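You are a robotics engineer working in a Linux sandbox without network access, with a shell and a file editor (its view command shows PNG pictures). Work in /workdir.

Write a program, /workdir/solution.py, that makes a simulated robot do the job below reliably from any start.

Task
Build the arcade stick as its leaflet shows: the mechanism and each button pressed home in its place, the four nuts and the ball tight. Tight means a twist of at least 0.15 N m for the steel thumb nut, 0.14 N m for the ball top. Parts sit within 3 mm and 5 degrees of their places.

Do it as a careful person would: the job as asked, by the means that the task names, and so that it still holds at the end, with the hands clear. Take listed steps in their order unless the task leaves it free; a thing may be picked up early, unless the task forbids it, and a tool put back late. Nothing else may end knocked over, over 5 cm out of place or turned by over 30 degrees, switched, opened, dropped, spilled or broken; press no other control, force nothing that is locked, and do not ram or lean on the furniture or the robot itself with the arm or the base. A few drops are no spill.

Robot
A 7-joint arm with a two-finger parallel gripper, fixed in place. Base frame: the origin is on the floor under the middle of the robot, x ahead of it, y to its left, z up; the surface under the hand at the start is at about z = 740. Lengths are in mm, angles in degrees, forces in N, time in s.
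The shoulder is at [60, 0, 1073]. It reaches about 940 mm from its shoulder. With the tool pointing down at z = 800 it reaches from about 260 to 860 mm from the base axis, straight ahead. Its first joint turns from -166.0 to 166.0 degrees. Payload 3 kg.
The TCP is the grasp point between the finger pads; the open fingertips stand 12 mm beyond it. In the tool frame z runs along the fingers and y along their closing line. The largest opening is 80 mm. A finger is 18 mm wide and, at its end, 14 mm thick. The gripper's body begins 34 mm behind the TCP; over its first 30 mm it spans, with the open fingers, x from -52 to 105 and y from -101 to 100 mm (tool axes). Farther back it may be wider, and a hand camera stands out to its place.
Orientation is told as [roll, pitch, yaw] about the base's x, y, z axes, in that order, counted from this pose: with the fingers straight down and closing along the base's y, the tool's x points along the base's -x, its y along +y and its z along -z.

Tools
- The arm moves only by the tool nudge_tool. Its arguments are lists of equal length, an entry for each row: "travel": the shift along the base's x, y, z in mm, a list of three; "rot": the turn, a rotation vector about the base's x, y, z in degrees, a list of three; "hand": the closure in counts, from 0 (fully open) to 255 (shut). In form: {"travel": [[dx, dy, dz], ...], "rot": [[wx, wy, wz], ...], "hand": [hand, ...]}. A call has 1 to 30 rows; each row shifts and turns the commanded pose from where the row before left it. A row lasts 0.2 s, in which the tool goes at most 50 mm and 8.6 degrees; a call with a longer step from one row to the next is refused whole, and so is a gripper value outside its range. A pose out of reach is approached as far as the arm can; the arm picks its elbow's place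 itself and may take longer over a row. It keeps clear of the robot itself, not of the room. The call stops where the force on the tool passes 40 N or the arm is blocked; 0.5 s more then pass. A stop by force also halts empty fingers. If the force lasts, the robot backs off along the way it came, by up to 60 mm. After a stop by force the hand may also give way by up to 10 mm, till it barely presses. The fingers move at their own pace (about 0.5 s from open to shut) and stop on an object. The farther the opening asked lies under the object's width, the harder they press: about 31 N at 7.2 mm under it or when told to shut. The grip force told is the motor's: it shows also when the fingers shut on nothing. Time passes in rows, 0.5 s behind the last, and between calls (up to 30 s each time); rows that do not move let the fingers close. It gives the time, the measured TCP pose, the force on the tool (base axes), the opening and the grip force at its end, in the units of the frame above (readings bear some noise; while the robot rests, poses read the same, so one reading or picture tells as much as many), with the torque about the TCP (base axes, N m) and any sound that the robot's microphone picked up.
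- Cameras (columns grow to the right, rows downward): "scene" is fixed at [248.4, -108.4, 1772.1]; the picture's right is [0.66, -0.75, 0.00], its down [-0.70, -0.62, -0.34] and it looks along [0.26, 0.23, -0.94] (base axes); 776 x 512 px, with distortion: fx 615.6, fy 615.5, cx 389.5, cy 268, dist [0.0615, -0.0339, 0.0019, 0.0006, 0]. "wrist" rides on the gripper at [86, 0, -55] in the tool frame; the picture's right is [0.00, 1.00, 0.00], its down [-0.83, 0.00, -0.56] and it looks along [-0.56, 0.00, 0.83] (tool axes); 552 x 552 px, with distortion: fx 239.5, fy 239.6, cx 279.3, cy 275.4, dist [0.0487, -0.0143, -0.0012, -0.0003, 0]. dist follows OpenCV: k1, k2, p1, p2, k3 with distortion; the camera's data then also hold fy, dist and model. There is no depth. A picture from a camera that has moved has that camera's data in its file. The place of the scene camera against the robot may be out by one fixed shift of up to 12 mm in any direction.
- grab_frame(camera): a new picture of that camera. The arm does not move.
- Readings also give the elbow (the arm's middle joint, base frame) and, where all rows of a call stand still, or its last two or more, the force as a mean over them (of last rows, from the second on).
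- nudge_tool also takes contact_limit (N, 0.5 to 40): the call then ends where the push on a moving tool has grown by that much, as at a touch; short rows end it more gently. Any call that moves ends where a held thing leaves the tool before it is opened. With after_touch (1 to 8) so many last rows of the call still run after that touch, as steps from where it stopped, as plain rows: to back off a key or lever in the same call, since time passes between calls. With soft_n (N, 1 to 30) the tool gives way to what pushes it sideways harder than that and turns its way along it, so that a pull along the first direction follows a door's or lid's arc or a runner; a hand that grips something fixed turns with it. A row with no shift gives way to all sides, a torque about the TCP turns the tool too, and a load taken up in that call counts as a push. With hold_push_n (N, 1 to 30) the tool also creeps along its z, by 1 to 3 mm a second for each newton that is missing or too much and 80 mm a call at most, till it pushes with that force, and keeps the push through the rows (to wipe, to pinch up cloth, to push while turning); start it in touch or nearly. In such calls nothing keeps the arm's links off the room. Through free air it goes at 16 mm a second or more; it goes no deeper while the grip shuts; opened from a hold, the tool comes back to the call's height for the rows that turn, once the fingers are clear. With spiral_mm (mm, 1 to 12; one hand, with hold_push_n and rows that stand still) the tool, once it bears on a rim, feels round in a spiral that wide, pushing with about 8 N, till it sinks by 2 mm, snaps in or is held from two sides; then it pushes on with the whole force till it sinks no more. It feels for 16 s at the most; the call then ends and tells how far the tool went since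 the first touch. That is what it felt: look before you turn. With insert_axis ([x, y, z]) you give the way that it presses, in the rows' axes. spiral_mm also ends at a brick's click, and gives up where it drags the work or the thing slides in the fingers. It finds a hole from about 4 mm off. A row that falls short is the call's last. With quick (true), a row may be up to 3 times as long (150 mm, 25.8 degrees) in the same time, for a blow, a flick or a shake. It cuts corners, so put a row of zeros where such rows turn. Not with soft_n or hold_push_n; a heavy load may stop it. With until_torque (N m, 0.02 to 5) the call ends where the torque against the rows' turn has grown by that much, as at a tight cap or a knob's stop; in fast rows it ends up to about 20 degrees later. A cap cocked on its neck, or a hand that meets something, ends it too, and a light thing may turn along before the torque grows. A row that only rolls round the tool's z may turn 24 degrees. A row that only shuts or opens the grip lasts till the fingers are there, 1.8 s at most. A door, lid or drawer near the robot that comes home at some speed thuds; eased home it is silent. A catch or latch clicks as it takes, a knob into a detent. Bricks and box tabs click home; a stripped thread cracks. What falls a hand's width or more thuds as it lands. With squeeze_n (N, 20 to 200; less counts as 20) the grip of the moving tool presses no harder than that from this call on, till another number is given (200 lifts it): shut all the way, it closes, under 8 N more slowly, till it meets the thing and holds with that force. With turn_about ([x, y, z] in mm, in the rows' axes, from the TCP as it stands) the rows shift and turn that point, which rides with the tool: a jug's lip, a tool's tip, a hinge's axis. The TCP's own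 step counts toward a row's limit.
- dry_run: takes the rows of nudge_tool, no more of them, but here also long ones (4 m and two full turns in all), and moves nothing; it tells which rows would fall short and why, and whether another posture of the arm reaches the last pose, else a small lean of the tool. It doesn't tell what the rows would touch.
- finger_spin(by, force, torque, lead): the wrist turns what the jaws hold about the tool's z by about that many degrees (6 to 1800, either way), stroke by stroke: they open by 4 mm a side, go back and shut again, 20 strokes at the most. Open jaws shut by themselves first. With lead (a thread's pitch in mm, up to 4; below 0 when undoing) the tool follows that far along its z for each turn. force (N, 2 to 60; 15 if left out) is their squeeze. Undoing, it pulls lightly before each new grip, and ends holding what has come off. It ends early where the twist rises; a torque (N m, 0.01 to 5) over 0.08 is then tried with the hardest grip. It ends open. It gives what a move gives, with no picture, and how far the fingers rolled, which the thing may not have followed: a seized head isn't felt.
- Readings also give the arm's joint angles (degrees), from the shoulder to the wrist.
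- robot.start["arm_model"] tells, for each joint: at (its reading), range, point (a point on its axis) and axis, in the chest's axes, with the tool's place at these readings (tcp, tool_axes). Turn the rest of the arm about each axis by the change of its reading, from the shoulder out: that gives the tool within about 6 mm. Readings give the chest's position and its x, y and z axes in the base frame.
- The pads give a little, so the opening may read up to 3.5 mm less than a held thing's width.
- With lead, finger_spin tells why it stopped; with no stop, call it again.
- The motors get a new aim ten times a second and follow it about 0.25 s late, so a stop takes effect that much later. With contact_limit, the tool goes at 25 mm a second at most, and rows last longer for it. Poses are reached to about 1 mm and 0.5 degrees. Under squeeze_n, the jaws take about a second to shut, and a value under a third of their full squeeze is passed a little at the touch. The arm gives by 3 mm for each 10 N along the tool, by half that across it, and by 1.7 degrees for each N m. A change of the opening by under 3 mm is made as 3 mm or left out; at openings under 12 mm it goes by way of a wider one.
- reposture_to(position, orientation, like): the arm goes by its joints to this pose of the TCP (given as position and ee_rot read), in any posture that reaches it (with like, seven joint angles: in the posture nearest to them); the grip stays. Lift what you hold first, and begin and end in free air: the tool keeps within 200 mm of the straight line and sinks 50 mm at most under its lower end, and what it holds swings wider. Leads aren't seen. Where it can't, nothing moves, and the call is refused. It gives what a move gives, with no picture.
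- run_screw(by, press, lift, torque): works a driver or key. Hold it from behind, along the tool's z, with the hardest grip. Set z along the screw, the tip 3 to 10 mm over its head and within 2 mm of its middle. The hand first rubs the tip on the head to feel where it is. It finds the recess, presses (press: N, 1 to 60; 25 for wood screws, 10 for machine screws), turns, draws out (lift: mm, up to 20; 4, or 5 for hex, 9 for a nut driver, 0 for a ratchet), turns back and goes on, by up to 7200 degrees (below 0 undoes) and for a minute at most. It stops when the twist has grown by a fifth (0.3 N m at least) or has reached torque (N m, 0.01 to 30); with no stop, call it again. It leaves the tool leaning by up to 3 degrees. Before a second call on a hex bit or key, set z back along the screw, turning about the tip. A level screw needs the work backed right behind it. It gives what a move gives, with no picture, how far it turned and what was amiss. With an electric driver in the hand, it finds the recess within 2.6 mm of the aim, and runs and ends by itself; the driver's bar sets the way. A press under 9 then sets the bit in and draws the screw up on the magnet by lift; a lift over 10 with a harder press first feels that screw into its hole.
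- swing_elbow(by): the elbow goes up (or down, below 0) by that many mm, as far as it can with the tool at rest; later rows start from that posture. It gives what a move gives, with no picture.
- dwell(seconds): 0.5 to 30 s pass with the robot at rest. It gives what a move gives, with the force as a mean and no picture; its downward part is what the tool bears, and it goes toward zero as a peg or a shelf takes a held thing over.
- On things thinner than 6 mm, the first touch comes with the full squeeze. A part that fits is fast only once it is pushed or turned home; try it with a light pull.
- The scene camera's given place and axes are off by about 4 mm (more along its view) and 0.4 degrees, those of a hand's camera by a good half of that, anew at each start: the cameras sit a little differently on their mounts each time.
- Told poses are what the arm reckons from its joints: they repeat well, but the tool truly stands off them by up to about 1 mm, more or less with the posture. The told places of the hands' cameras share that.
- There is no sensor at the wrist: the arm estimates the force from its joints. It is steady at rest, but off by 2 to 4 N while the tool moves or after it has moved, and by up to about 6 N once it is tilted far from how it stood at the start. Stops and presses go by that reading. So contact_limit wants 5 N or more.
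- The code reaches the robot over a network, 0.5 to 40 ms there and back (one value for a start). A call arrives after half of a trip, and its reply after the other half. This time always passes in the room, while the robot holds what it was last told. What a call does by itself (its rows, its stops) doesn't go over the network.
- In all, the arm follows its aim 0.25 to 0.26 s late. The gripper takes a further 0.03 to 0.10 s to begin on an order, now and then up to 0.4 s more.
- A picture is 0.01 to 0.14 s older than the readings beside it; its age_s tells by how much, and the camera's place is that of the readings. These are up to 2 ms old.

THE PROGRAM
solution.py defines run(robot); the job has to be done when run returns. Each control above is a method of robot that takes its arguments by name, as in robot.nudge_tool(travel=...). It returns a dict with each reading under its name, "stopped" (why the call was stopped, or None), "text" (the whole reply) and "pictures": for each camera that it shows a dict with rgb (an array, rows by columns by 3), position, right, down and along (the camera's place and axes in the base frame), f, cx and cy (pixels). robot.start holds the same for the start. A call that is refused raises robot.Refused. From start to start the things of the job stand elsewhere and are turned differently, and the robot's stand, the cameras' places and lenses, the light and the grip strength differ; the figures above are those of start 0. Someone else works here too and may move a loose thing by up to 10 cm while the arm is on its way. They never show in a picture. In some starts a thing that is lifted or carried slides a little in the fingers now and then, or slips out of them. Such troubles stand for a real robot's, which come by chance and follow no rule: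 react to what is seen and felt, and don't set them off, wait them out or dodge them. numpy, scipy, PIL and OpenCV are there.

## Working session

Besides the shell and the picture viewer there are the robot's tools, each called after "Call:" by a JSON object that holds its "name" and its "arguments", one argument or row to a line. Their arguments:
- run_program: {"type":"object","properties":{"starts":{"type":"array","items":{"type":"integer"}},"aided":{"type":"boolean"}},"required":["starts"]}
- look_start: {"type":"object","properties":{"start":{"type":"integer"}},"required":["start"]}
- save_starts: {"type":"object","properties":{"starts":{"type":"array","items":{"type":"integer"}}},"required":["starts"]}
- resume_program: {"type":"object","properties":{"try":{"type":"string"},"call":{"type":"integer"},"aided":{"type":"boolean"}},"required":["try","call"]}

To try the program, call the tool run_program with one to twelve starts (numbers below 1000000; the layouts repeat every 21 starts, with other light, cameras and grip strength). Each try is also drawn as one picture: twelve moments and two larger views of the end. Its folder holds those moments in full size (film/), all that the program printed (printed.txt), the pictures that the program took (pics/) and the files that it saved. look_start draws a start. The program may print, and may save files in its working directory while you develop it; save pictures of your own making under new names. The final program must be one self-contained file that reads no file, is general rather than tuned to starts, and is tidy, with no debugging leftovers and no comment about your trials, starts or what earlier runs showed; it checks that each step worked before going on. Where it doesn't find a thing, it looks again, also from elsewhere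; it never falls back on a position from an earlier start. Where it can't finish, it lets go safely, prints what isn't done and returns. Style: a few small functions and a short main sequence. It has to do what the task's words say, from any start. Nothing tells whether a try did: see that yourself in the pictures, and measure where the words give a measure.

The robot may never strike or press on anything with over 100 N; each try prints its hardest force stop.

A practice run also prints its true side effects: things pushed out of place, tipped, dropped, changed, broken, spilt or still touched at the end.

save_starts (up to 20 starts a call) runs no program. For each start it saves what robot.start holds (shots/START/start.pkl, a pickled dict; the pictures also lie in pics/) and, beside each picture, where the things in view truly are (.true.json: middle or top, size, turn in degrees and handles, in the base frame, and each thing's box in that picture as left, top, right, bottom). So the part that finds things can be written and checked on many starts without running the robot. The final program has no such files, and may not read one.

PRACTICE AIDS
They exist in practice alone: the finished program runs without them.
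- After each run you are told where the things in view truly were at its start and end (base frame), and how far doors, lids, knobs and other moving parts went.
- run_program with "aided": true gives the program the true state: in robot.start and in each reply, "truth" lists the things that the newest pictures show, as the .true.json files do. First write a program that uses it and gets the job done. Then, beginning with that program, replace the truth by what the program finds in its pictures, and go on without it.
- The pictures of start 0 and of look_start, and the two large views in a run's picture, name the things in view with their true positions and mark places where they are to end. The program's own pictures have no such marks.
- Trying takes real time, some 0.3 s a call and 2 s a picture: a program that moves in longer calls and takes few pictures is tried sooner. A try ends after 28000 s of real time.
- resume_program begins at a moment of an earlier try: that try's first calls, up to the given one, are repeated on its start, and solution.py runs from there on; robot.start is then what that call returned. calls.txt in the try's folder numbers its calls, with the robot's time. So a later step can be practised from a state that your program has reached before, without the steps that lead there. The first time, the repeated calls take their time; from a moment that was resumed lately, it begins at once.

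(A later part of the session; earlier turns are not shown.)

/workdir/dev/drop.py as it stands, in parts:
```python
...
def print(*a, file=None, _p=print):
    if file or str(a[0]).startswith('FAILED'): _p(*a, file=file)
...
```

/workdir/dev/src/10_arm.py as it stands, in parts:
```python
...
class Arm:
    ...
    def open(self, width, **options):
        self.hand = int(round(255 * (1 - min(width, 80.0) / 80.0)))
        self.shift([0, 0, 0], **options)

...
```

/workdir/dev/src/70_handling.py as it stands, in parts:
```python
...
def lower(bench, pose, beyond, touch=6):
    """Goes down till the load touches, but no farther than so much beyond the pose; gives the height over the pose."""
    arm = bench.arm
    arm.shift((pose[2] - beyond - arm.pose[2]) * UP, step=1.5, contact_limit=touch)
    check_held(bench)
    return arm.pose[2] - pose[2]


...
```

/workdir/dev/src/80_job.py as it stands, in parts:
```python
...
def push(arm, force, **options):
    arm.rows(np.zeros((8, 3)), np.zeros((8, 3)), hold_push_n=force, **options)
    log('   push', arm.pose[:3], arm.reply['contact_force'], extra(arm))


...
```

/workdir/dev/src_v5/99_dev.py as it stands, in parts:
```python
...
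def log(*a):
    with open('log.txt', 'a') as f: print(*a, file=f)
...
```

Call:
{"name": "run_program", "arguments": {
  "starts": [0,1,2,7,8,9,10,12,13,14,15,17],
  "aided": true
}}

```text
start 0: the program ran to its end; ended at 2181 s after 1549 calls; force stops 1, the hardest at 40 N; side effects: none; picture: runs/045_start0/film.png
truly, at the start (base frame, mm): encoder board middle [445.0, 505.0, 769.0], turned -90.0 degrees; control panel middle [617.0, 468.0, 777.0], turned -90.0 degrees; shaft sleeve middle [378.0, 1.0, 760.0], turned 4.0 degrees; dust washer middle [470.0, -100.0, 764.0], turned -90.0 degrees; joystick mechanism middle [452.0, 335.0, 775.0], turned -67.0 degrees; ball top middle [471.0, -247.0, 767.0], turned -75.0 degrees; steel thumb nut middle [461.0, 246.0, 756.0], turned -177.0 degrees; steel thumb nut middle [463.0, 186.0, 756.0], turned 15.0 degrees; steel thumb nut middle [467.0, 115.0, 756.0], turned -125.0 degrees; steel thumb nut middle [450.0, 62.0, 756.0], turned -146.0 degrees; arcade button middle [517.0, -187.0, 768.0], turned -49.0 degrees; arcade button middle [693.0, -57.0, 768.0], turned 8.0 degrees; arcade button middle [643.0, -218.0, 770.0], turned -90.0 degrees; arcade button middle [577.0, -90.0, 770.0], turned -90.0 degrees; arcade button middle [643.0, -90.0, 770.0], turned -90.0 degrees; arcade button middle [394.0, -201.0, 768.0], turned -140.0 degrees
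truly, at the end (base frame, mm): encoder board middle [446.0, 505.0, 769.0], turned -90.0 degrees; control panel middle [618.0, 468.0, 777.0], turned -90.0 degrees; shaft sleeve middle [378.0, 1.0, 760.0], turned 4.0 degrees; dust washer middle [471.0, -100.0, 764.0], turned -90.0 degrees; joystick mechanism middle [580.0, 241.0, 802.0], turned 91.0 degrees; ball top middle [447.0, 308.0, 767.0], turned 177.0 degrees; steel thumb nut middle [462.0, 246.0, 756.0], turned -177.0 degrees; steel thumb nut middle [464.0, 186.0, 756.0], turned 15.0 degrees; steel thumb nut middle [468.0, 115.0, 756.0], turned -125.0 degrees; steel thumb nut middle [451.0, 62.0, 756.0], turned -146.0 degrees; arcade button middle [518.0, -187.0, 768.0], turned -49.0 degrees; arcade button middle [694.0, -57.0, 768.0], turned 8.0 degrees; arcade button middle [644.0, -218.0, 770.0], turned -90.0 degrees; arcade button middle [578.0, -90.0, 770.0], turned -90.0 degrees; arcade button middle [644.0, -90.0, 770.0], turned -90.0 degrees; arcade button middle [395.0, -201.0, 768.0], turned -140.0 degrees

start 1: the program ran to its end; ended at 2138 s after 1543 calls; force stops 0; side effects: none; picture: runs/045_start1/film.png
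truly, at the start (base frame, mm): encoder board middle [-7.0, 707.0, 769.0], turned -45.0 degrees; control panel middle [141.0, 803.0, 777.0], turned -45.0 degrees; shaft sleeve middle [427.0, 361.0, 771.0], turned -174.0 degrees; dust washer middle [438.0, 297.0, 764.0], turned -45.0 degrees; joystick mechanism middle [76.0, 601.0, 775.0], turned 44.0 degrees; ball top middle [385.0, 275.0, 767.0], turned -48.0 degrees; steel thumb nut middle [197.0, 536.0, 756.0], turned 90.0 degrees; steel thumb nut middle [206.0, 486.0, 756.0], turned -45.0 degrees; steel thumb nut middle [266.0, 471.0, 756.0], turned 24.0 degrees; steel thumb nut middle [286.0, 407.0, 756.0], turned -45.0 degrees; arcade button middle [552.0, 334.0, 770.0], turned -45.0 degrees; arcade button middle [631.0, 458.0, 768.0], turned -102.0 degrees; arcade button middle [644.0, 336.0, 770.0], turned -45.0 degrees; arcade button middle [507.0, 380.0, 770.0], turned -45.0 degrees; arcade button middle [554.0, 426.0, 770.0], turned -45.0 degrees; arcade button middle [257.0, 360.0, 768.0], turned 53.0 degrees
truly, at the end (base frame, mm): control panel middle [141.0, 803.0, 777.0], turned -45.0 degrees; shaft sleeve middle [427.0, 361.0, 771.0], turned -174.0 degrees; dust washer middle [439.0, 297.0, 764.0], turned -45.0 degrees; joystick mechanism middle [276.0, 617.0, 802.0], turned 135.0 degrees; ball top middle [130.0, 571.0, 767.0], turned -105.0 degrees; steel thumb nut middle [197.0, 536.0, 756.0], turned 90.0 degrees; steel thumb nut middle [207.0, 487.0, 756.0], turned -45.0 degrees; steel thumb nut middle [266.0, 471.0, 756.0], turned 24.0 degrees; steel thumb nut middle [286.0, 408.0, 756.0], turned -45.0 degrees; arcade button middle [552.0, 335.0, 770.0], turned -45.0 degrees; arcade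 button middle [631.0, 459.0, 768.0], turned -102.0 degrees; arcade button middle [644.0, 336.0, 770.0], turned -45.0 degrees; arcade button middle [507.0, 380.0, 770.0], turned -45.0 degrees; arcade button middle [554.0, 427.0, 770.0], turned -45.0 degrees; arcade button middle [257.0, 360.0, 768.0], turned 53.0 degrees; start button middle [599.0, 381.0, 770.0], turned -45.0 degrees

start 2: the program ran to its end; ended at 1508 s after 967 calls; force stops 0; side effects: none; picture: runs/045_start2/film.png
truly, at the start (base frame, mm): encoder board middle [495.0, 555.0, 769.0], turned -90.0 degrees; control panel middle [667.0, 518.0, 777.0], turned -90.0 degrees; shaft sleeve middle [463.0, 285.0, 771.0], turned 90.0 degrees; dust washer middle [520.0, -50.0, 764.0], turned -90.0 degrees; joystick mechanism middle [477.0, 350.0, 775.0], turned -60.0 degrees; ball top middle [755.0, -187.0, 767.0], turned 24.0 degrees; steel thumb nut middle [506.0, 282.0, 756.0], turned 177.0 degrees; steel thumb nut middle [490.0, 248.0, 756.0], turned -90.0 degrees; steel thumb nut middle [490.0, 192.0, 756.0], turned -90.0 degrees; steel thumb nut middle [522.0, 121.0, 756.0], turned -83.0 degrees; arcade button middle [627.0, -104.0, 770.0], turned -90.0 degrees; arcade button middle [764.0, 8.0, 768.0], turned 135.0 degrees; arcade button middle [693.0, -168.0, 770.0], turned -90.0 degrees; arcade button middle [591.0, -32.0, 768.0], turned 66.0 degrees; arcade button middle [693.0, -40.0, 770.0], turned -90.0 degrees; arcade button middle [442.0, 184.0, 768.0], turned -103.0 degrees
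truly, at the end (base frame, mm): encoder board middle [495.0, 555.0, 769.0], turned -90.0 degrees; control panel middle [667.0, 518.0, 777.0], turned -90.0 degrees; shaft sleeve middle [463.0, 285.0, 771.0], turned 90.0 degrees; joystick mechanism middle [629.0, 291.0, 801.0], turned 91.0 degrees; ball top middle [493.0, 361.0, 767.0], turned -103.0 degrees; steel thumb nut middle [506.0, 282.0, 756.0], turned 177.0 degrees; steel thumb nut middle [490.0, 248.0, 756.0], turned -90.0 degrees; steel thumb nut middle [461.0, 4.0, 761.0], turned -150.0 degrees; steel thumb nut middle [493.0, 121.0, 756.0], turned 112.0 degrees; arcade button middle [764.0, 8.0, 768.0], turned 134.0 degrees; arcade button middle [693.0, -40.0, 770.0], turned -90.0 degrees; arcade button middle [442.0, 184.0, 768.0], turned -103.0 degrees; arcade stick kit board middle [605.0, 220.0, 757.0], turned -90.0 degrees; plywood housing middle [634.0, 222.0, 782.0], turned -89.0 degrees; arcade stick leaflet middle [900.0, 220.0, 873.0], turned -90.0 degrees

start 7: the program ran to its end; ended at 2096 s after 1498 calls; force stops 0; side effects: none; picture: runs/045_start7/film.png
truly, at the start (base frame, mm): encoder board middle [64.0, 636.0, 769.0], turned -45.0 degrees; control panel middle [211.0, 732.0, 777.0], turned -45.0 degrees; shaft sleeve middle [475.0, 204.0, 771.0], turned 58.0 degrees; dust washer middle [509.0, 226.0, 764.0], turned -45.0 degrees; joystick mechanism middle [165.0, 501.0, 775.0], turned 120.0 degrees; ball top middle [725.0, 207.0, 767.0], turned -50.0 degrees; steel thumb nut middle [244.0, 483.0, 756.0], turned -131.0 degrees; steel thumb nut middle [277.0, 416.0, 756.0], turned -45.0 degrees; steel thumb nut middle [317.0, 376.0, 756.0], turned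 -45.0 degrees; steel thumb nut middle [371.0, 366.0, 756.0], turned 43.0 degrees; arcade button middle [589.0, 220.0, 768.0], turned 19.0 degrees; arcade button middle [586.0, 449.0, 768.0], turned -43.0 degrees; arcade button middle [715.0, 265.0, 770.0], turned -45.0 degrees; arcade button middle [578.0, 309.0, 770.0], turned -45.0 degrees; arcade button middle [624.0, 356.0, 770.0], turned -45.0 degrees; arcade button middle [589.0, 98.0, 768.0], turned 109.0 degrees
truly, at the end (base frame, mm): encoder board middle [64.0, 637.0, 769.0], turned -45.0 degrees; control panel middle [212.0, 732.0, 777.0], turned -45.0 degrees; shaft sleeve middle [476.0, 204.0, 771.0], turned 58.0 degrees; dust washer middle [509.0, 226.0, 764.0], turned -45.0 degrees; joystick mechanism middle [346.0, 546.0, 802.0], turned 136.0 degrees; ball top middle [192.0, 520.0, 767.0], turned 60.0 degrees; steel thumb nut middle [244.0, 483.0, 756.0], turned -131.0 degrees; steel thumb nut middle [278.0, 416.0, 756.0], turned -45.0 degrees; steel thumb nut middle [317.0, 376.0, 756.0], turned -45.0 degrees; steel thumb nut middle [372.0, 366.0, 756.0], turned 43.0 degrees; arcade button middle [589.0, 220.0, 768.0], turned 19.0 degrees; arcade button middle [587.0, 449.0, 768.0], turned -43.0 degrees; arcade button middle [715.0, 265.0, 770.0], turned -45.0 degrees; arcade button middle [578.0, 309.0, 770.0], turned -45.0 degrees; arcade button middle [625.0, 356.0, 770.0], turned -45.0 degrees; arcade button middle [589.0, 98.0, 768.0], turned 109.0 degrees

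start 8: the program ran to its end; ended at 411 s after 246 calls; force stops 0; side effects: none; picture: runs/045_start8/film.png
truly, at the start (base frame, mm): encoder board middle [-7.0, 707.0, 769.0], turned -45.0 degrees; control panel middle [141.0, 803.0, 777.0], turned -45.0 degrees; shaft sleeve middle [350.0, 316.0, 771.0], turned -70.0 degrees; dust washer middle [438.0, 297.0, 764.0], turned -45.0 degrees; joystick mechanism middle [50.0, 581.0, 775.0], turned 172.0 degrees; ball top middle [460.0, 195.0, 767.0], turned 21.0 degrees; steel thumb nut middle [167.0, 526.0, 756.0], turned -45.0 degrees; steel thumb nut middle [206.0, 486.0, 756.0], turned -45.0 degrees; steel thumb nut middle [246.0, 447.0, 756.0], turned -45.0 degrees; steel thumb nut middle [322.0, 416.0, 756.0], turned -171.0 degrees; arcade button middle [523.0, 288.0, 768.0], turned -89.0 degrees; arcade button middle [668.0, 425.0, 768.0], turned 119.0 degrees; arcade button middle [644.0, 336.0, 770.0], turned -45.0 degrees; arcade button middle [486.0, 342.0, 768.0], turned -170.0 degrees; arcade button middle [554.0, 426.0, 770.0], turned -45.0 degrees; arcade button middle [401.0, 248.0, 768.0], turned -107.0 degrees
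truly, at the end (base frame, mm): encoder board middle [-7.0, 707.0, 769.0], turned -45.0 degrees; control panel middle [141.0, 803.0, 777.0], turned -45.0 degrees; shaft sleeve middle [350.0, 316.0, 771.0], turned -70.0 degrees; dust washer middle [438.0, 297.0, 764.0], turned -45.0 degrees; joystick mechanism middle [276.0, 616.0, 802.0], turned 135.0 degrees; ball top middle [316.0, 657.0, 776.0], turned 116.0 degrees; steel thumb nut middle [167.0, 526.0, 756.0], turned -45.0 degrees; steel thumb nut middle [207.0, 487.0, 756.0], turned -45.0 degrees; steel thumb nut middle [246.0, 447.0, 756.0], turned -45.0 degrees; steel thumb nut middle [322.0, 416.0, 756.0], turned -171.0 degrees; arcade button middle [523.0, 288.0, 768.0], turned -89.0 degrees; arcade button middle [668.0, 425.0, 768.0], turned 119.0 degrees; arcade button middle [644.0, 336.0, 770.0], turned -45.0 degrees; arcade button middle [486.0, 342.0, 768.0], turned -170.0 degrees; arcade button middle [554.0, 426.0, 770.0], turned -45.0 degrees; arcade button middle [401.0, 248.0, 768.0], turned -107.0 degrees

start 9: the program ran to its end; ended at 1480 s after 1029 calls; force stops 1, the hardest at 40 N; side effects: none; picture: runs/045_start9/film.png
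truly, at the start (base frame, mm): encoder board middle [28.0, 672.0, 769.0], turned -45.0 degrees; control panel middle [176.0, 767.0, 777.0], turned -45.0 degrees; shaft sleeve middle [594.0, 180.0, 771.0], turned 63.0 degrees; dust washer middle [474.0, 262.0, 764.0], turned -45.0 degrees; joystick mechanism middle [132.0, 612.0, 775.0], turned 40.0 degrees; ball top middle [484.0, 190.0, 767.0], turned 126.0 degrees; steel thumb nut middle [202.0, 532.0, 756.0], turned 35.0 degrees; steel thumb nut middle [274.0, 443.0, 756.0], turned -52.0 degrees; steel thumb nut middle [349.0, 363.0, 756.0], turned -49.0 degrees; steel thumb nut middle [332.0, 404.0, 756.0], turned 84.0 degrees; arcade button middle [588.0, 299.0, 770.0], turned -45.0 degrees; arcade button middle [395.0, 679.0, 768.0], turned 40.0 degrees; arcade button middle [680.0, 301.0, 770.0], turned -45.0 degrees; arcade button middle [537.0, 273.0, 768.0], turned -66.0 degrees; arcade button middle [589.0, 391.0, 770.0], turned -45.0 degrees; arcade button middle [477.0, 351.0, 768.0], turned 169.0 degrees
truly, at the end (base frame, mm): encoder board middle [29.0, 672.0, 769.0], turned -45.0 degrees; control panel middle [176.0, 768.0, 777.0], turned -45.0 degrees; shaft sleeve middle [594.0, 180.0, 771.0], turned 63.0 degrees; dust washer middle [474.0, 262.0, 764.0], turned -45.0 degrees; joystick mechanism middle [311.0, 581.0, 802.0], turned 135.0 degrees; ball top middle [215.0, 471.0, 767.0], turned 115.0 degrees; steel thumb nut middle [203.0, 532.0, 756.0], turned 35.0 degrees; steel thumb nut middle [275.0, 443.0, 756.0], turned -52.0 degrees; arcade button middle [588.0, 299.0, 770.0], turned -45.0 degrees; arcade button middle [395.0, 679.0, 768.0], turned 40.0 degrees; arcade button middle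 [680.0, 301.0, 770.0], turned -45.0 degrees; arcade button middle [538.0, 273.0, 768.0], turned -66.0 degrees; arcade button middle [589.0, 391.0, 770.0], turned -45.0 degrees; arcade button middle [478.0, 352.0, 768.0], turned 169.0 degrees; start button middle [635.0, 346.0, 770.0], turned -45.0 degrees; start button middle [633.0, 254.0, 770.0], turned -45.0 degrees
FAILED the thumb nut is no longer there

start 10: the program ran to its end; ended at 1483 s after 1052 calls; force stops 1, the hardest at 40 N; side effects: none; picture: runs/045_start10/film.png
truly, at the start (base frame, mm): encoder board middle [545.0, 455.0, 769.0], turned -90.0 degrees; control panel middle [717.0, 418.0, 777.0], turned -90.0 degrees; shaft sleeve middle [602.0, -229.0, 771.0], turned -117.0 degrees; dust washer middle [570.0, -150.0, 764.0], turned -90.0 degrees; joystick mechanism middle [504.0, 346.0, 775.0], turned 106.0 degrees; ball top middle [516.0, -302.0, 767.0], turned 147.0 degrees; steel thumb nut middle [540.0, 204.0, 756.0], turned -90.0 degrees; steel thumb nut middle [538.0, 134.0, 756.0], turned -177.0 degrees; steel thumb nut middle [572.0, 96.0, 756.0], turned 124.0 degrees; steel thumb nut middle [549.0, 44.0, 756.0], turned 178.0 degrees; arcade button middle [677.0, -204.0, 770.0], turned -90.0 degrees; arcade button middle [808.0, -109.0, 768.0], turned 49.0 degrees; arcade button middle [743.0, -268.0, 770.0], turned -90.0 degrees; arcade button middle [677.0, -140.0, 770.0], turned -90.0 degrees; arcade button middle [743.0, -140.0, 770.0], turned -90.0 degrees; arcade button middle [624.0, -80.0, 768.0], turned 105.0 degrees
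truly, at the end (base frame, mm): encoder board middle [545.0, 455.0, 769.0], turned -90.0 degrees; control panel middle [717.0, 418.0, 777.0], turned -90.0 degrees; shaft sleeve middle [602.0, -229.0, 771.0], turned -117.0 degrees; dust washer middle [570.0, -150.0, 764.0], turned -90.0 degrees; joystick mechanism middle [682.0, 190.0, 802.0], turned 90.0 degrees; ball top middle [555.0, 279.0, 767.0], turned -128.0 degrees; steel thumb nut middle [540.0, 204.0, 756.0], turned -90.0 degrees; steel thumb nut middle [538.0, 134.0, 756.0], turned -177.0 degrees; steel thumb nut middle [572.0, 96.0, 756.0], turned 124.0 degrees; steel thumb nut middle [549.0, 44.0, 756.0], turned 178.0 degrees; arcade button middle [677.0, -204.0, 770.0], turned -90.0 degrees; arcade button middle [808.0, -109.0, 768.0], turned 49.0 degrees; arcade button middle [743.0, -268.0, 770.0], turned -90.0 degrees; arcade button middle [677.0, -140.0, 770.0], turned -90.0 degrees; arcade button middle [743.0, -140.0, 770.0], turned -90.0 degrees; arcade button middle [624.0, -80.0, 768.0], turned 105.0 degrees
FAILED the thumb nut is no longer there

start 12: the program ran to its end; ended at 1376 s after 899 calls; force stops 0; side effects: none; picture: runs/045_start12/film.png
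truly, at the start (base frame, mm): encoder board middle [64.0, 636.0, 769.0], turned -45.0 degrees; control panel middle [211.0, 732.0, 777.0], turned -45.0 degrees; shaft sleeve middle [206.0, 419.0, 771.0], turned 168.0 degrees; dust washer middle [509.0, 226.0, 764.0], turned -45.0 degrees; joystick mechanism middle [156.0, 475.0, 775.0], turned -60.0 degrees; ball top middle [528.0, 96.0, 767.0], turned 9.0 degrees; steel thumb nut middle [238.0, 455.0, 756.0], turned -45.0 degrees; steel thumb nut middle [308.0, 426.0, 756.0], turned 35.0 degrees; steel thumb nut middle [317.0, 376.0, 756.0], turned -45.0 degrees; steel thumb nut middle [398.0, 334.0, 756.0], turned 93.0 degrees; arcade button middle [623.0, 264.0, 770.0], turned -45.0 degrees; arcade button middle [639.0, 405.0, 768.0], turned 141.0 degrees; arcade button middle [715.0, 265.0, 770.0], turned -45.0 degrees; arcade button middle [578.0, 309.0, 770.0], turned -45.0 degrees; arcade button middle [548.0, 261.0, 768.0], turned -27.0 degrees; arcade button middle [783.0, 304.0, 768.0], turned -100.0 degrees
truly, at the end (base frame, mm): encoder board middle [64.0, 637.0, 769.0], turned -45.0 degrees; control panel middle [212.0, 732.0, 777.0], turned -45.0 degrees; shaft sleeve middle [206.0, 420.0, 771.0], turned 168.0 degrees; dust washer middle [509.0, 227.0, 764.0], turned -45.0 degrees; joystick mechanism middle [347.0, 546.0, 801.0], turned 135.0 degrees; ball top middle [196.0, 521.0, 767.0], turned -146.0 degrees; steel thumb nut middle [445.0, 215.0, 761.0], turned 75.0 degrees; steel thumb nut middle [308.0, 426.0, 756.0], turned 35.0 degrees; steel thumb nut middle [317.0, 376.0, 756.0], turned -45.0 degrees; steel thumb nut middle [385.0, 316.0, 756.0], turned -86.0 degrees; arcade button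 middle [623.0, 264.0, 770.0], turned -45.0 degrees; arcade button middle [639.0, 405.0, 768.0], turned 141.0 degrees; arcade button middle [578.0, 309.0, 770.0], turned -45.0 degrees; arcade button middle [548.0, 261.0, 768.0], turned -27.0 degrees; arcade button middle [784.0, 304.0, 768.0], turned -100.0 degrees; arcade stick kit board middle [378.0, 478.0, 757.0], turned -45.0 degrees

start 13: the program ran to its end; ended at 2081 s after 1433 calls; force stops 0; side effects: none; picture: runs/045_start13/film.png
truly, at the start (base frame, mm): encoder board middle [445.0, 505.0, 769.0], turned -90.0 degrees; control panel middle [617.0, 468.0, 777.0], turned -90.0 degrees; shaft sleeve middle [398.0, 230.0, 771.0], turned 138.0 degrees; dust washer middle [470.0, -100.0, 764.0], turned -90.0 degrees; joystick mechanism middle [401.0, 345.0, 775.0], turned -112.0 degrees; ball top middle [415.0, -206.0, 767.0], turned 106.0 degrees; steel thumb nut middle [440.0, 254.0, 756.0], turned -90.0 degrees; steel thumb nut middle [440.0, 217.0, 756.0], turned 124.0 degrees; steel thumb nut middle [463.0, 160.0, 756.0], turned 4.0 degrees; steel thumb nut middle [440.0, 86.0, 756.0], turned -90.0 degrees; arcade button middle [525.0, -189.0, 768.0], turned 177.0 degrees; arcade button middle [715.0, 21.0, 768.0], turned -43.0 degrees; arcade button middle [643.0, -218.0, 770.0], turned -90.0 degrees; arcade button middle [577.0, -90.0, 770.0], turned -90.0 degrees; arcade button middle [643.0, -90.0, 770.0], turned -90.0 degrees; arcade button middle [394.0, -126.0, 768.0], turned -22.0 degrees
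truly, at the end (base frame, mm): encoder board middle [445.0, 505.0, 769.0], turned -90.0 degrees; control panel middle [617.0, 468.0, 777.0], turned -90.0 degrees; shaft sleeve middle [398.0, 230.0, 771.0], turned 138.0 degrees; joystick mechanism middle [579.0, 242.0, 802.0], turned 91.0 degrees; ball top middle [453.0, 332.0, 767.0], turned -53.0 degrees; steel thumb nut middle [440.0, 254.0, 756.0], turned -90.0 degrees; steel thumb nut middle [440.0, 217.0, 756.0], turned 124.0 degrees; steel thumb nut middle [440.0, 86.0, 756.0], turned -90.0 degrees; arcade button middle [394.0, -126.0, 768.0], turned -22.0 degrees; plywood housing middle [584.0, 172.0, 782.0], turned -89.0 degrees; arcade stick kit board middle [555.0, 170.0, 757.0], turned -90.0 degrees; arcade stick leaflet middle [850.0, 170.0, 873.0], turned -90.0 degrees

start 14: the program ran to its end; ended at 1325 s after 882 calls; force stops 0; side effects: none; picture: runs/045_start14/film.png
truly, at the start (base frame, mm): encoder board middle [64.0, 707.0, 769.0], turned -45.0 degrees; control panel middle [211.0, 803.0, 777.0], turned -45.0 degrees; shaft sleeve middle [695.0, 226.0, 760.0], turned -141.0 degrees; dust washer middle [509.0, 297.0, 764.0], turned -45.0 degrees; joystick mechanism middle [183.0, 570.0, 775.0], turned -111.0 degrees; ball top middle [527.0, 183.0, 767.0], turned -20.0 degrees; steel thumb nut middle [238.0, 526.0, 756.0], turned -45.0 degrees; steel thumb nut middle [301.0, 508.0, 756.0], turned 74.0 degrees; steel thumb nut middle [333.0, 473.0, 756.0], turned 46.0 degrees; steel thumb nut middle [377.0, 415.0, 756.0], turned 46.0 degrees; arcade button middle [623.0, 334.0, 770.0], turned -45.0 degrees; arcade button middle [594.0, 552.0, 768.0],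 turned -89.0 degrees; arcade button middle [588.0, 289.0, 768.0], turned -122.0 degrees; arcade button middle [578.0, 380.0, 770.0], turned -45.0 degrees; arcade button middle [624.0, 426.0, 770.0], turned -45.0 degrees; arcade button middle [375.0, 332.0, 768.0], turned -1.0 degrees
truly, at the end (base frame, mm): encoder board middle [64.0, 708.0, 769.0], turned -45.0 degrees; control panel middle [212.0, 803.0, 777.0], turned -45.0 degrees; shaft sleeve middle [695.0, 226.0, 760.0], turned -141.0 degrees; dust washer middle [509.0, 297.0, 764.0], turned -45.0 degrees; joystick mechanism middle [346.0, 616.0, 801.0], turned 136.0 degrees; ball top middle [193.0, 592.0, 767.0], turned 36.0 degrees; steel thumb nut middle [238.0, 526.0, 756.0], turned -45.0 degrees; steel thumb nut middle [301.0, 508.0, 756.0], turned 74.0 degrees; steel thumb nut middle [333.0, 473.0, 756.0], turned 46.0 degrees; steel thumb nut middle [377.0, 415.0, 756.0], turned 46.0 degrees; arcade button middle [623.0, 335.0, 770.0], turned -45.0 degrees; arcade button middle [594.0, 552.0, 768.0], turned -89.0 degrees; arcade button middle [588.0, 290.0, 768.0], turned -122.0 degrees; arcade button middle [578.0, 380.0, 770.0], turned -45.0 degrees; arcade button middle [625.0, 427.0, 770.0], turned -45.0 degrees; arcade button middle [375.0, 333.0, 768.0], turned -1.0 degrees
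FAILED the thumb nut is no longer there

start 15: the program ran to its end; ended at 1339 s after 897 calls; force stops 0; side effects: none; picture: runs/045_start15/film.png
truly, at the start (base frame, mm): encoder board middle [445.0, 555.0, 769.0], turned -90.0 degrees; control panel middle [617.0, 518.0, 777.0], turned -90.0 degrees; shaft sleeve middle [561.0, 54.0, 771.0], turned -29.0 degrees; dust washer middle [470.0, -50.0, 764.0], turned -90.0 degrees; joystick mechanism middle [447.0, 406.0, 775.0], turned -88.0 degrees; ball top middle [503.0, -216.0, 767.0], turned -16.0 degrees; steel thumb nut middle [475.0, 322.0, 756.0], turned -161.0 degrees; steel thumb nut middle [440.0, 248.0, 756.0], turned -90.0 degrees; steel thumb nut middle [440.0, 192.0, 756.0], turned -90.0 degrees; steel thumb nut middle [440.0, 136.0, 756.0], turned -90.0 degrees; arcade button middle [577.0, -104.0, 770.0], turned -90.0 degrees; arcade button middle [715.0, 224.0, 768.0], turned -39.0 degrees; arcade button middle [643.0, -168.0, 770.0], turned -90.0 degrees; arcade button middle [577.0, -40.0, 770.0], turned -90.0 degrees; arcade button middle [643.0, -40.0, 770.0], turned -90.0 degrees; arcade button middle [476.0, -138.0, 768.0], turned 41.0 degrees
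truly, at the end (base frame, mm): control panel middle [617.0, 518.0, 777.0], turned -90.0 degrees; shaft sleeve middle [561.0, 54.0, 771.0], turned -29.0 degrees; dust washer middle [470.0, -50.0, 764.0], turned -90.0 degrees; joystick mechanism middle [580.0, 291.0, 802.0], turned 91.0 degrees; steel thumb nut middle [475.0, 322.0, 756.0], turned -161.0 degrees; steel thumb nut middle [438.0, 300.0, 756.0], turned -92.0 degrees; steel thumb nut middle [440.0, 192.0, 756.0], turned -90.0 degrees; steel thumb nut middle [440.0, 136.0, 756.0], turned -90.0 degrees; arcade button middle [577.0, -104.0, 770.0], turned -90.0 degrees; arcade button middle [715.0, 224.0, 768.0], turned -39.0 degrees; arcade button middle [643.0, -168.0, 770.0], turned -90.0 degrees; arcade button middle [577.0, -40.0, 770.0], turned -90.0 degrees; arcade button middle [643.0, -40.0, 770.0], turned -90.0 degrees; arcade button middle [476.0, -138.0, 768.0], turned 41.0 degrees; start button middle [536.0, -151.0, 763.0], turned 36.0 degrees; start button middle [577.0, -168.0, 770.0], turned -90.0 degrees
FAILED the thumb nut is no longer there

start 17: the program ran to its end; ended at 2081 s after 1374 calls; force stops 0; side effects: none; picture: runs/045_start17/film.png
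truly, at the start (base frame, mm): encoder board middle [99.0, 672.0, 769.0], turned -45.0 degrees; control panel middle [247.0, 767.0, 777.0], turned -45.0 degrees; shaft sleeve middle [453.0, 235.0, 771.0], turned -40.0 degrees; dust washer middle [544.0, 262.0, 764.0], turned -45.0 degrees; joystick mechanism middle [207.0, 533.0, 775.0], turned -59.0 degrees; ball top middle [431.0, 273.0, 767.0], turned -59.0 degrees; steel thumb nut middle [273.0, 491.0, 756.0], turned -45.0 degrees; steel thumb nut middle [368.0, 448.0, 756.0], turned -42.0 degrees; steel thumb nut middle [379.0, 390.0, 756.0], turned 143.0 degrees; steel thumb nut middle [432.0, 374.0, 756.0], turned -180.0 degrees; arcade button middle [605.0, 282.0, 768.0], turned -51.0 degrees; arcade button middle [485.0, 672.0, 768.0], turned -62.0 degrees; arcade button middle [750.0, 301.0, 770.0], turned -45.0 degrees; arcade button middle [645.0, 239.0, 768.0], turned 145.0 degrees; arcade button middle [660.0, 391.0, 770.0], turned -45.0 degrees; arcade button middle [761.0, 145.0, 757.0], turned -150.0 degrees
truly, at the end (base frame, mm): encoder board middle [99.0, 672.0, 769.0], turned -45.0 degrees; control panel middle [247.0, 767.0, 777.0], turned -45.0 degrees; dust washer middle [545.0, 262.0, 764.0], turned -45.0 degrees; joystick mechanism middle [380.0, 580.0, 802.0], turned 136.0 degrees; ball top middle [230.0, 553.0, 767.0], turned -158.0 degrees; steel thumb nut middle [273.0, 491.0, 756.0], turned -45.0 degrees; arcade button middle [605.0, 282.0, 768.0], turned -51.0 degrees; arcade button middle [485.0, 672.0, 768.0], turned -62.0 degrees; arcade button middle [751.0, 301.0, 770.0], turned -45.0 degrees; arcade button middle [645.0, 239.0, 768.0], turned 145.0 degrees; arcade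 button middle [660.0, 391.0, 770.0], turned -45.0 degrees; start button middle [705.0, 346.0, 770.0], turned -45.0 degrees; start button middle [704.0, 254.0, 770.0], turned -45.0 degrees; plywood housing middle [433.0, 534.0, 782.0], turned -44.0 degrees; arcade stick kit board middle [414.0, 513.0, 757.0], turned -45.0 degrees; arcade stick leaflet middle [612.0, 735.0, 873.0], turned -45.0 degrees
```

```bash
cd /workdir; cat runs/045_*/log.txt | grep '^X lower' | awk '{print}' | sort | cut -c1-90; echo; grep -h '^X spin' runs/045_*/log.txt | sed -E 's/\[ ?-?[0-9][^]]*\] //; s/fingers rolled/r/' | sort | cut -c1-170
```

```text
X lower cur 3.9 [0.2, -0.4, 3.5] [l] snap 893
X lower cur 3.9 [0.4, -0.2, 3.0] [Pl] pop 477
X lower cur 4.0 [-0.6, -1.8, 4.0] [Pl] pop 762
X lower cur 4.2 [-0.5, -0.1, 2.6] [Pl] pop 1090
X lower cur 4.2 [0.0, -0.4, 3.2] [l] snap 853
X lower cur 4.2 [0.1, 1.4, 0.2] [Pl] pop 776
X lower cur 4.2 [1.7, 1.8, 2.3] [l] snap 960
X lower cur 4.2 [1.8, -0.3, 2.2] [Pl] pop 1233
X lower cur 4.3 [-2.0, -1.4, 4.1] [PlS] snap 304
X lower cur 4.3 [0.8, -1.3, 2.7] [l] snap 825
X lower cur 4.4 [0.7, -2.7, 3.9] [l] snap 1128
X lower cur 4.5 [-1.5, -1.8, 1.9] [l] snap 1322
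X lower cur 4.6 [-2.4, 1.7, 3.9] [l] snap 723
X lower cur 5.0 [-0.6, 2.4, 4.7] [l] snap 609
X lower cur 5.1 [-2.7, 1.2, 4.4] [l] snap 565
X lower cur 5.3 [-3.3, 0.2, 6.3] [l] snap 570
X lower deep 3.1 [-3.2, -0.5, 7.9] [PlS] snap 614
X lower deep 3.6 [0.5, -4.2, 11.1] [PlS] snap 317
X lower deep 3.9 [-3.2, -3.5, 10.0] [PlS] snap 454
X lower deep 3.9 [-3.8, -1.6, 9.4] [l] snap 964
X lower deep 3.9 [0.1, -2.9, 9.6] [Pl] pop 1087
X lower deep 4.0 [-1.7, -5.4, 11.4] [Pl] pop 691
X lower deep 4.0 [-1.8, -3.5, 8.7] [Pl] pop 989
X lower deep 4.0 [-2.8, -2.3, 9.6] [Pl] pop 1257
X lower deep 4.0 [0.2, -0.6, 8.7] [l] snap 316
X lower deep 4.1 [-1.5, -3.3, 9.1] [l] snap 779
X lower deep 4.1 [-2.1, -0.7, 10.9] [l] snap 517
X lower deep 4.2 [-2.5, -2.3, 10.0] [PlS] snap 780
X lower deep 4.2 [-3.1, -4.2, 10.2] [l] snap 567
X lower deep 4.2 [-4.1, -3.0, 12.6] [PlS] snap 330
X lower deep 4.2 [-4.7, -1.6, 9.2] [l] snap 432
X lower deep 4.3 [-1.8, -4.2, 11.8] [l] snap 1182
X lower deep 4.3 [-2.2, -4.2, 10.9] [l] snap 623
X lower deep 4.3 [-3.2, -1.5, 10.1] [PlS] snap 896
X lower deep 4.3 [-3.3, -1.7, 9.5] [l] snap 675
X lower deep 4.3 [-3.5, -3.3, 10.2] [l] snap 439
X lower deep 4.5 [-1.6, -2.9, 8.4] [PlS] snap 333
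X lower deep 4.5 [-1.8, -2.9, 9.8] [PlS] snap 315
X lower deep 4.5 [-3.5, -1.7, 10.8] [l] snap 1369
X lower deep 4.5 [-3.9, -5.3, 10.2] [l] snap 1320
X lower deep 4.5 [-4.8, -0.4, 10.7] [PlS] snap 516
X lower deep 4.7 [-1.5, -3.7, 9.9] [l] snap 324
X lower deep 4.7 [0.5, -2.4, 8.4] [PlS] snap 339
X lower deep 4.8 [-5.7, -2.5, 13.7] [Pl] pop 1011
X lower deep 5.4 [-6.1, -3.4, 10.3] HIGH [l] snap 710
X lower deep 6.4 [-5.4, -3.6, 12.9] HIGH [l] snap 529
X lower deep 7.6 [-3.6, -5.8, 18.9] HIGH [l] snap 945
X lower short 4.0 [-1.3, -2.4, 1.1] [l] snap 1188
X lower short 4.1 [0.8, -2.0, 0.4] [l] snap 536
X lower short 4.2 [0.1, -1.2, 1.4] [Pl] pop 1031
X lower short 4.3 [-0.4, 0.3, 0.4] [l] snap 454
X lower short 4.3 [-0.8, -2.4, 1.1] [PlS] snap 597
X lower short 4.3 [-1.0, 0.7, -0.6] [l] snap 496
X lower short 4.3 [-1.7, -0.8, 1.1] [l] snap 752
X lower short 4.3 [0.9, 0.5, -0.6] [Pl] pop 883
X lower short 4.5 [0.4, 0.6, -1.3] [PlS] snap 771
X lower short 4.5 [0.5, -0.6, 0.4] [l] snap 1130
X lower short 4.6 [0.7, -1.1, -1.3] [l] snap 300
X lower short 4.7 [-0.5, -0.6, 2.3] [l] snap 923
X lower short 4.7 [-0.5, -2.9, 2.0] [l] snap 601
X lower short 4.8 [0.4, 1.7, 1.3] [l] snap 904
X lower short 4.8 [1.2, 0.1, 2.0] [l] snap 874
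X lower short 4.9 [-2.5, 0.4, 1.6] [l] snap 800
X lower short 5.0 [-1.2, 1.1, -0.2] [l] snap 686
X lower short 5.7 [-0.7, -0.9, 1.0] HIGH [l] snap 1052
X lower short 5.7 [1.0, -1.8, 0.3] HIGH [l] snap 399
X lower soft 3.1 [-1.2, -3.5, 1.6] [l] snap 446
X lower soft 3.8 [0.5, -0.1, 2.0] [Pl] pop 1142
X lower soft 4.1 [-0.9, -0.6, -0.2] [l] snap 750
X lower soft 4.1 [-1.0, -3.0, 2.7] [l] snap 1331
X lower soft 4.1 [0.0, -2.2, 4.7] [l] snap 604
X lower soft 4.3 [-0.2, -3.3, 4.6] [Pl] pop 1358
X lower soft 4.4 [0.1, -2.2, 0.9] [PlS] snap 307
X lower soft 4.4 [0.3, -0.8, 1.1] [l] snap 310
X lower soft 4.5 [-0.3, 0.2, 4.8] [Pl] pop 1260
X lower soft 4.5 [-2.6, -2.5, 4.0] [l] snap 874
X lower soft 4.9 [-1.4, -0.3, 4.3] [l] snap 446

X spin fs15 heard: pop | r: 111.0 | strokes: 2 | stopped: it has come off its thread and is still held [PfS] snap 448
X spin fs15 heard: pop | r: 21.0 | strokes: 1 | stopped: it has come off its thread and is still held [Pf] pop 831
X spin fs15 heard: pop | r: 530.0 | strokes: 4 | stopped: it has come off its thread and is still held [Pf] pop 1202
X spin fs15 heard: pop | r: 710.0 | strokes: 5 | stopped: it has come off its thread and is still held [PfS] snap 527
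X spin fs15 heard: pop | r: 710.0 | strokes: 5 | stopped: it has come off its thread and is still held [Pf] pop 650
X spin fs15 heard: pop | r: 88.0 | strokes: 2 | stopped: it has come off its thread and is still held [PfS] snap 524
X spin fs15 r: 720.0 | strokes: 5 [f] snap 484
X spin fs15 r: 720.0 | strokes: 5 [f] snap 600
X spin fs15 r: 720.0 | strokes: 6 [f] snap 641
X spin fs4 heard: pop | r: 170.0 | strokes: 3 | stopped: it has come off its thread and is still held [Pf] pop 1141
X spin fs4 heard: pop | r: 292.0 | strokes: 5 | stopped: it has come off its thread and is still held [PfS] snap 330
X spin fs4 heard: pop | r: 591.0 | strokes: 8 [Pf] pop 921
X spin fs4 heard: pop | r: 63.0 | strokes: 3 | stopped: it has come off its thread and is still held [Pf] pop 1196
X spin fs4 heard: pop | r: 63.0 | strokes: 3 | stopped: it has come off its thread and is still held [Pf] pop 687
X spin fs4 r: 123.0 | strokes: 5 | stopped: it has come off its thread and is still held [f] snap 556
X spin fs4 r: 417.0 | strokes: 10 [f] snap 923
X spin fs4 r: 470.0 | strokes: 11 [f] snap 488
X spin fs4 r: 531.0 | strokes: 9 [f] snap 359
X spin fs4 r: 700.0 | strokes: 9 [f] snap 359
X spin fs4 r: 720.0 | strokes: 6 [f] snap 639
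X spin fs4 r: 720.0 | strokes: 6 [f] snap 891
X spin hold240 [('joys', 801.0, 0), ('ball', 855.0, 0)] [grogrogro] snap 361
X spin hold240 [('joys', 801.0, 0), ('ball', 855.0, 0)] [grogrogro] snap 371
X spin hold240 [('joys', 801.0, 0), ('ball', 855.0, 0)] [grogrogro] snap 600
X spin hold240 [('joys', 801.0, 0), ('ball', 855.0, 0)] [grogrogro] snap 659
X spin hold240 [('joys', 801.0, 0), ('ball', 855.0, 0)] [grogrogro] snap 717
X spin hold240 [('joys', 801.0, 0), ('ball', 855.0, 0)] [grogrogro] snap 757
X spin hold240 [('joys', 801.0, 0), ('ball', 855.0, 0)] [grogrogro] snap 782
X spin hold240 [('joys', 801.0, 0), ('ball', 856.0, 0)] [groPgro] pop 537
X spin hold240 [('joys', 801.0, 0), ('ball', 857.0, 0)] [gPro] pop 1333
X spin hold240 [('joys', 801.0, 0), ('ball', 857.0, 0)] [gPro] pop 792
X spin own120 [('joys', 801.0, 0), ('ball', 855.0, 0)] [grogrogrogrogrogro] snap 340
X spin own120 [('joys', 801.0, 0), ('ball', 855.0, 0)] [grogrogrogrogrogro] snap 349
X spin own120 [('joys', 801.0, 0), ('ball', 855.0, 0)] [grogrogrogrogrogro] snap 389
X spin own120 [('joys', 801.0, 0), ('ball', 855.0, 0)] [grogrogrogrogrogro] snap 493
X spin own120 [('joys', 801.0, 0), ('ball', 855.0, 0)] [grogrogrogrogrogro] snap 618
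X spin own120 [('joys', 801.0, 0), ('ball', 855.0, 0)] [grogrogrogrogrogro] snap 843
X spin own240 [('joys', 801.0, 0), ('ball', 855.0, 0)] [gPrSogrogro] snap 924
X spin own240 [('joys', 801.0, 0), ('ball', 855.0, 0)] [grogroPgrSo] snap 339
X spin own240 [('joys', 801.0, 0), ('ball', 855.0, 0)] [grogrogPrSo] snap 348
X spin own240 [('joys', 801.0, 0), ('ball', 855.0, 0)] [grogrogro] snap 1355
X spin own240 [('joys', 801.0, 0), ('ball', 855.0, 0)] [grogrogro] snap 647
X spin own240 [('joys', 801.0, 0), ('ball', 855.0, 0)] [grogrogro] snap 786
X spin own240 [('joys', 801.0, 0), ('ball', 855.0, 0)] [grogrogro] snap 807
X spin own240 [('joys', 801.0, 0), ('ball', 855.0, 0)] [grogrogro] snap 814
X spin own240 [('joys', 801.0, 0), ('ball', 855.0, 0)] [grogrogro] snap 926
X spin own240 [('joys', 801.0, 0), ('ball', 855.0, 0)] [grogrogro] snap 994
X spin own240 [('joys', 801.0, 0), ('ball', 856.0, 0)] [grogPro] pop 1146
X spin own240 [('joys', 801.0, 0), ('ball', 857.0, 0)] [gPro] pop 1330
X spin own240flat [('joys', 801.0, 0), ('ball', 855.0, 0)] [gPrSogrogro] snap 353
X spin own240flat [('joys', 801.0, 0), ('ball', 855.0, 0)] [grogrogro] snap 477
X spin own240flat [('joys', 801.0, 0), ('ball', 855.0, 0)] [grogrogro] snap 638
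X spin own240flat [('joys', 801.0, 0), ('ball', 855.0, 0)] [grogrogro] snap 932
X spin own240flat [('joys', 801.0, 0), ('ball', 855.0, 0)] [grogrogro] snap 952
X spin own240flat [('joys', 801.0, 0), ('ball', 857.0, 0)] [gPro] pop 1379
X spin own240flat [('joys', 802.0, 0), ('ball', 858.0, 0)] [gPro] pop 466
X spin own240flat [('joys', 802.0, 0), ('ball', 858.0, 0)] [gPro] pop 971
```

```bash
cd /workdir; grep -h '^X nudge' runs/045_*/log.txt | awk '{print $3,$5,$4%180,$6,$(NF-2),$(NF-1)}' | sort | uniq -c | awk '{k=$2" pre"$3" dir"$4; a[k]=a[k]" "$1"x"$6} END{for(k in a) print k, a[k]}' | sort; echo; grep -h '^X  remedy' runs/045_*/log.txt | sed -E 's/ [0-9]+$//' | sort | uniq -c | cut -c1-150; grep -h '^X  state' runs/045_*/log.txt | sort | uniq -c
```

```text
0.8 pre-1.5 dir0  6x[gds] 6x[gdsb]
0.8 pre-1.5 dir90  5x[gds] 4x[gdsb]
0.8 pre0.0 dir0  1x[gds] 5x[gdsb]
0.8 pre0.0 dir90  2x[gds] 2x[gdsb]
0.8 pre3.0 dir0  3x[gds] 6x[gdsb]
0.8 pre3.0 dir90  1x[gdPsS] 6x[gds] 4x[gdsb]
0.8 pre6.0 dir0  5x[gds] 6x[gdsb]
0.8 pre6.0 dir90  1x[gds] 1x[PgdsbS] 2x[gdsb]
1.5 pre-1.5 dir0  1x[PgdsS] 2x[gds] 2x[gdPsb] 6x[gdsb]
1.5 pre-1.5 dir90  1x[gdPs] 8x[gds] 6x[gdsb]
1.5 pre0.0 dir0  1x[Pgds] 4x[gds] 2x[gdsb]
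1.5 pre0.0 dir90  9x[gds] 2x[gdsb]
1.5 pre3.0 dir0  2x[gds] 5x[gdsb]
1.5 pre3.0 dir90  8x[gds] 4x[gdsb]
1.5 pre6.0 dir0  3x[gds] 4x[gdsb]
1.5 pre6.0 dir90  6x[gds] 1x[gdPsbS] 6x[gdsb]
2.5 pre-1.5 dir0  1x[gdPs] 1x[gds] 1x[gdPsb] 3x[gdsb]
2.5 pre-1.5 dir90  6x[gds] 1x[gdPsb] 5x[gdsb]
2.5 pre0.0 dir0  1x[gdPsS] 3x[gds] 2x[gdsb]
2.5 pre0.0 dir90  2x[gds] 1x[gdPsbS] 1x[gdPsb] 6x[gdsb]
2.5 pre3.0 dir0  4x[gds] 5x[gdsb]
2.5 pre3.0 dir90  4x[gds] 1x[gdPsbS] 4x[gdsb]
2.5 pre6.0 dir0  1x[gdPs] 2x[gds] 4x[gdsb]
2.5 pre6.0 dir90  3x[gds] 1x[gdPsbS] 1x[gdsPb] 4x[gdsb]

     15 X  remedy lift [('joys', 802.0, 0), ('ball', 857.0, 0)] [gu] pop
      9 X  remedy lift [('joys', 802.0, 0), ('ball', 858.0, 0)] [gu] pop
     16 X  remedy lift [('joys', 802.0, 0), ('ball', 859.0, 0)] [gu] pop
      3 X  remedy press [('joys', 801.0, 0), ('ball', 855.0, 0)] [gd] pop
      4 X  remedy press [('joys', 801.0, 0), ('ball', 856.0, 0)] [gd] pop
     18 X  remedy press [('joys', 801.0, 0), ('ball', 857.0, 0)] [gd] pop
     23 X  remedy press [('joys', 802.0, 0), ('ball', 857.0, 0)] [gd] pop
     12 X  remedy press [('joys', 802.0, 0), ('ball', 858.0, 0)] [gd] pop
     20 X  remedy press [('joys', 802.0, 0), ('ball', 859.0, 0)] [gd] pop
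      1 X  remedy presswiggle [('joys', 801.0, 0), ('ball', 855.0, 0)] [gdw] pop
      3 X  remedy presswiggle [('joys', 801.0, 0), ('ball', 856.0, 0)] [gdw] pop
      9 X  remedy presswiggle [('joys', 801.0, 0), ('ball', 857.0, 0)] [gdw] pop
     11 X  remedy presswiggle [('joys', 802.0, 0), ('ball', 857.0, 0)] [gdw] pop
      5 X  remedy presswiggle [('joys', 802.0, 0), ('ball', 858.0, 0)] [gdw] pop
     11 X  remedy presswiggle [('joys', 802.0, 0), ('ball', 859.0, 0)] [gdw] pop
      3 X  remedy wiggle [('joys', 801.0, 0), ('ball', 855.0, 0)] [gw] pop
      4 X  remedy wiggle [('joys', 801.0, 0), ('ball', 856.0, 0)] [gw] pop
     18 X  remedy wiggle [('joys', 801.0, 0), ('ball', 857.0, 0)] [gw] pop
     23 X  remedy wiggle [('joys', 802.0, 0), ('ball', 857.0, 0)] [gw] pop
     12 X  remedy wiggle [('joys', 802.0, 0), ('ball', 858.0, 0)] [gw] pop
     20 X  remedy wiggle [('joys', 802.0, 0), ('ball', 859.0, 0)] [gw] pop
      4 X  state [('joys', 801.0, 0), ('ball', 855.0, 0)]
      4 X  state [('joys', 801.0, 0), ('ball', 856.0, 0)]
     23 X  state [('joys', 801.0, 0), ('ball', 857.0, 0)]
      7 X  state [('joys', 802.0, 0), ('ball', 857.0, 0)]
      2 X  state [('joys', 802.0, 0), ('ball', 858.0, 0)]
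```

```bash
cd /workdir; for d in runs/045_*; do echo "== $d"; python3 - $d <<'EOF'
import sys,re
o=[]
for l in open(sys.argv[1]+'/log.txt'):
    if l.startswith('   push'): o.append('push(%s)'%re.findall(r'\] \[(.*?)\]',l)[0].replace(' ',''))
    if not l.startswith('X ') or l.startswith('X  '): continue
    w=l.split(); s=re.findall(r'\[([A-Za-z]*)\] (snap|pop)',l)
    if not s: o.append(l.strip()[:40]); continue
    s=s[0][0]; k=w[1][0]+(':'+w[2] if w[1] in('lower','spin') else '')
    if 'P' in s or 'S' in s: o.append(k+'['+re.sub('[a-z]','',s)+']')
    else: o.append(k[0].lower())
print(' '.join(o).replace('n n n n n n','n6'))
EOF
done
```

```text
== runs/045_start0
push(-1.1,-0.6,23.1) r[S] l s n n n[PS] n n n u[PS] l s n6 u l s n6 u l s n6 u l s n6 u[P] push(-1.4,-3.0,22.4) p[S] l s n[PS] n n n n[P] u push(0.4,-1.9,21.6) p[S] l:soft[P] u push(0.2,-0.6,20.9) p[S] l:cur[P] u push(-1.2,-1.6,23.9) p[S] l s n n[P] u
== runs/045_start1
push(0.6,0.7,21.9) r[S] l:deep[PS] s:own240[PS] n n n n[PS] n n u[P] push(-0.7,-3.1,22.5) p[S] l:cur[P] u u push(0.5,-0.6,23.0) p[S] l s n[P] u push(0.3,-3.5,22.0) p[S] l s:hold240[P] u push(0.3,-2.1,22.7) p[S] l s n[P] u push(-0.3,-0.8,22.1) p[S] l:cur[P] u push(-1.6,-0.4,22.1) p[S] l s:fs4[P] u push(-1.9,0.1,21.3) p[S] l s:hold240[P] u
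== runs/045_start10
push(1.0,1.4,21.0) r[S] l:soft[PS] s:own240[PS] n n n n[P] u push(-0.5,-1.4,22.1) p[S] l:deep[PS] s:hold240[P] u push(-1.1,-0.4,22.0) p[S] l s:fs4[P] u push(-1.2,0.2,21.5) p[S] l s:fs15[P] u push(-1.0,1.0,22.6) p[S] l s:own240flat[P] u
== runs/045_start12
push(-1.3,-2.7,21.4) r[S] l s:own240flat[PS] n6 u[PS] l s n6 u[P] push(-1.9,-1.9,20.7) p[S] l s n[PS] n n n n n u l s n n n n[P] u push(-1.3,-1.0,21.0) p[S] l u
== runs/045_start13
push(3.3,2.1,3.9) push(0.1,-1.7,20.9) r[S] l:deep[PS] s n6 u l s n6 u l s n n n[P] u push(-0.3,-1.1,22.1) p[S] l:short[PS] s n6 u l:deep[PS] s n6 u l:deep[P] u u push(-0.9,-0.4,22.2) p[S] l s:fs4[P] u push(-0.5,-2.2,23.0) p[S] l:deep[P] u u push(0.1,-2.4,22.6) p[S] l s:own240flat[P] u
== runs/045_start14
push(2.2,1.8,20.9) r[S] l s n[PS] n[P] u push(-1.0,1.7,22.3) p[S] l s:fs15[PS] n6 u l s n6 u[P] push(1.3,2.5,21.1) p[S] l:deep[PS] s n6 u l s n6 u
== runs/045_start15
push(-0.3,-2.8,21.3) r[S] l:cur[PS] s n6 u l s n6 u[P] push(0.4,-2.9,22.3) p[S] l s n n n[PS] n n n u l s n6 u[P] push(-0.8,1.2,21.9) p[S] l s:own240[PS] n6 u[P]
== runs/045_start17
push(-1.2,-1.9,21.9) r[S] l:deep[PS] s n6 u l:deep[PS] s:own240flat[P] u push(-1.6,-3.2,22.1) p[S] l:short[PS] s n6 u[P] push(0.7,-2.2,22.1) p[S] l:cur[P] u push(-3.1,-1.9,21.5) p[S] l s:fs4[P] u push(-0.6,-0.1,21.9) p[S] l u l:deep[P] u push(-2.4,-2.3,22.4) p[S] l s:fs15[P] u push(-1.6,-1.1,21.0) p[S] l s:own240[P] u
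== runs/045_start2
push(0.3,-0.5,-1.4) push(1.0,-0.7,21.5) r[S] l u l s:fs15[PS] n n n n[PS] n n u l u l s n6 u l u l s n6 u l s n6 u
== runs/045_start7
push(-1.9,1.7,22.2) r[S] l:deep[PS] s n n[P] u push(0.5,-3.4,22.9) p[S] l s n[PS] n n n n n u[P] push(-2.2,-2.7,21.3) p[S] l:deep[P] u push(0.7,-2.0,21.9) p[S] l s n[P] u push(-0.5,-0.5,19.2) p[S] l:short[P] u push(-1.1,-0.6,21.2) p[S] l s:own240[P] u push(1.3,-2.5,19.7) p[S] l:soft[P] u push(-0.7,-2.6,22.3) p[S] l:soft[P] u
== runs/045_start8
push(0.0,-3.5,20.6) r[S] l s:fs4[PS] n6 u[P] X TROUBLE the ball top has slipped out
== runs/045_start9
push(2.7,5.9,5.0) push(-0.4,-0.5,21.4) r[S] l:deep[PS] s n6 u[P] push(0.2,-3.2,22.5) p[S] l s:fs15[PS] n6 u l:deep[PS] s:fs15[P] u push(-0.6,1.4,22.5) p[S] l:cur[P] u push(-1.0,-1.4,22.8) p[S] l:short[P] u push(-2.5,0.2,22.0) p[S] l:deep[P] u u
```

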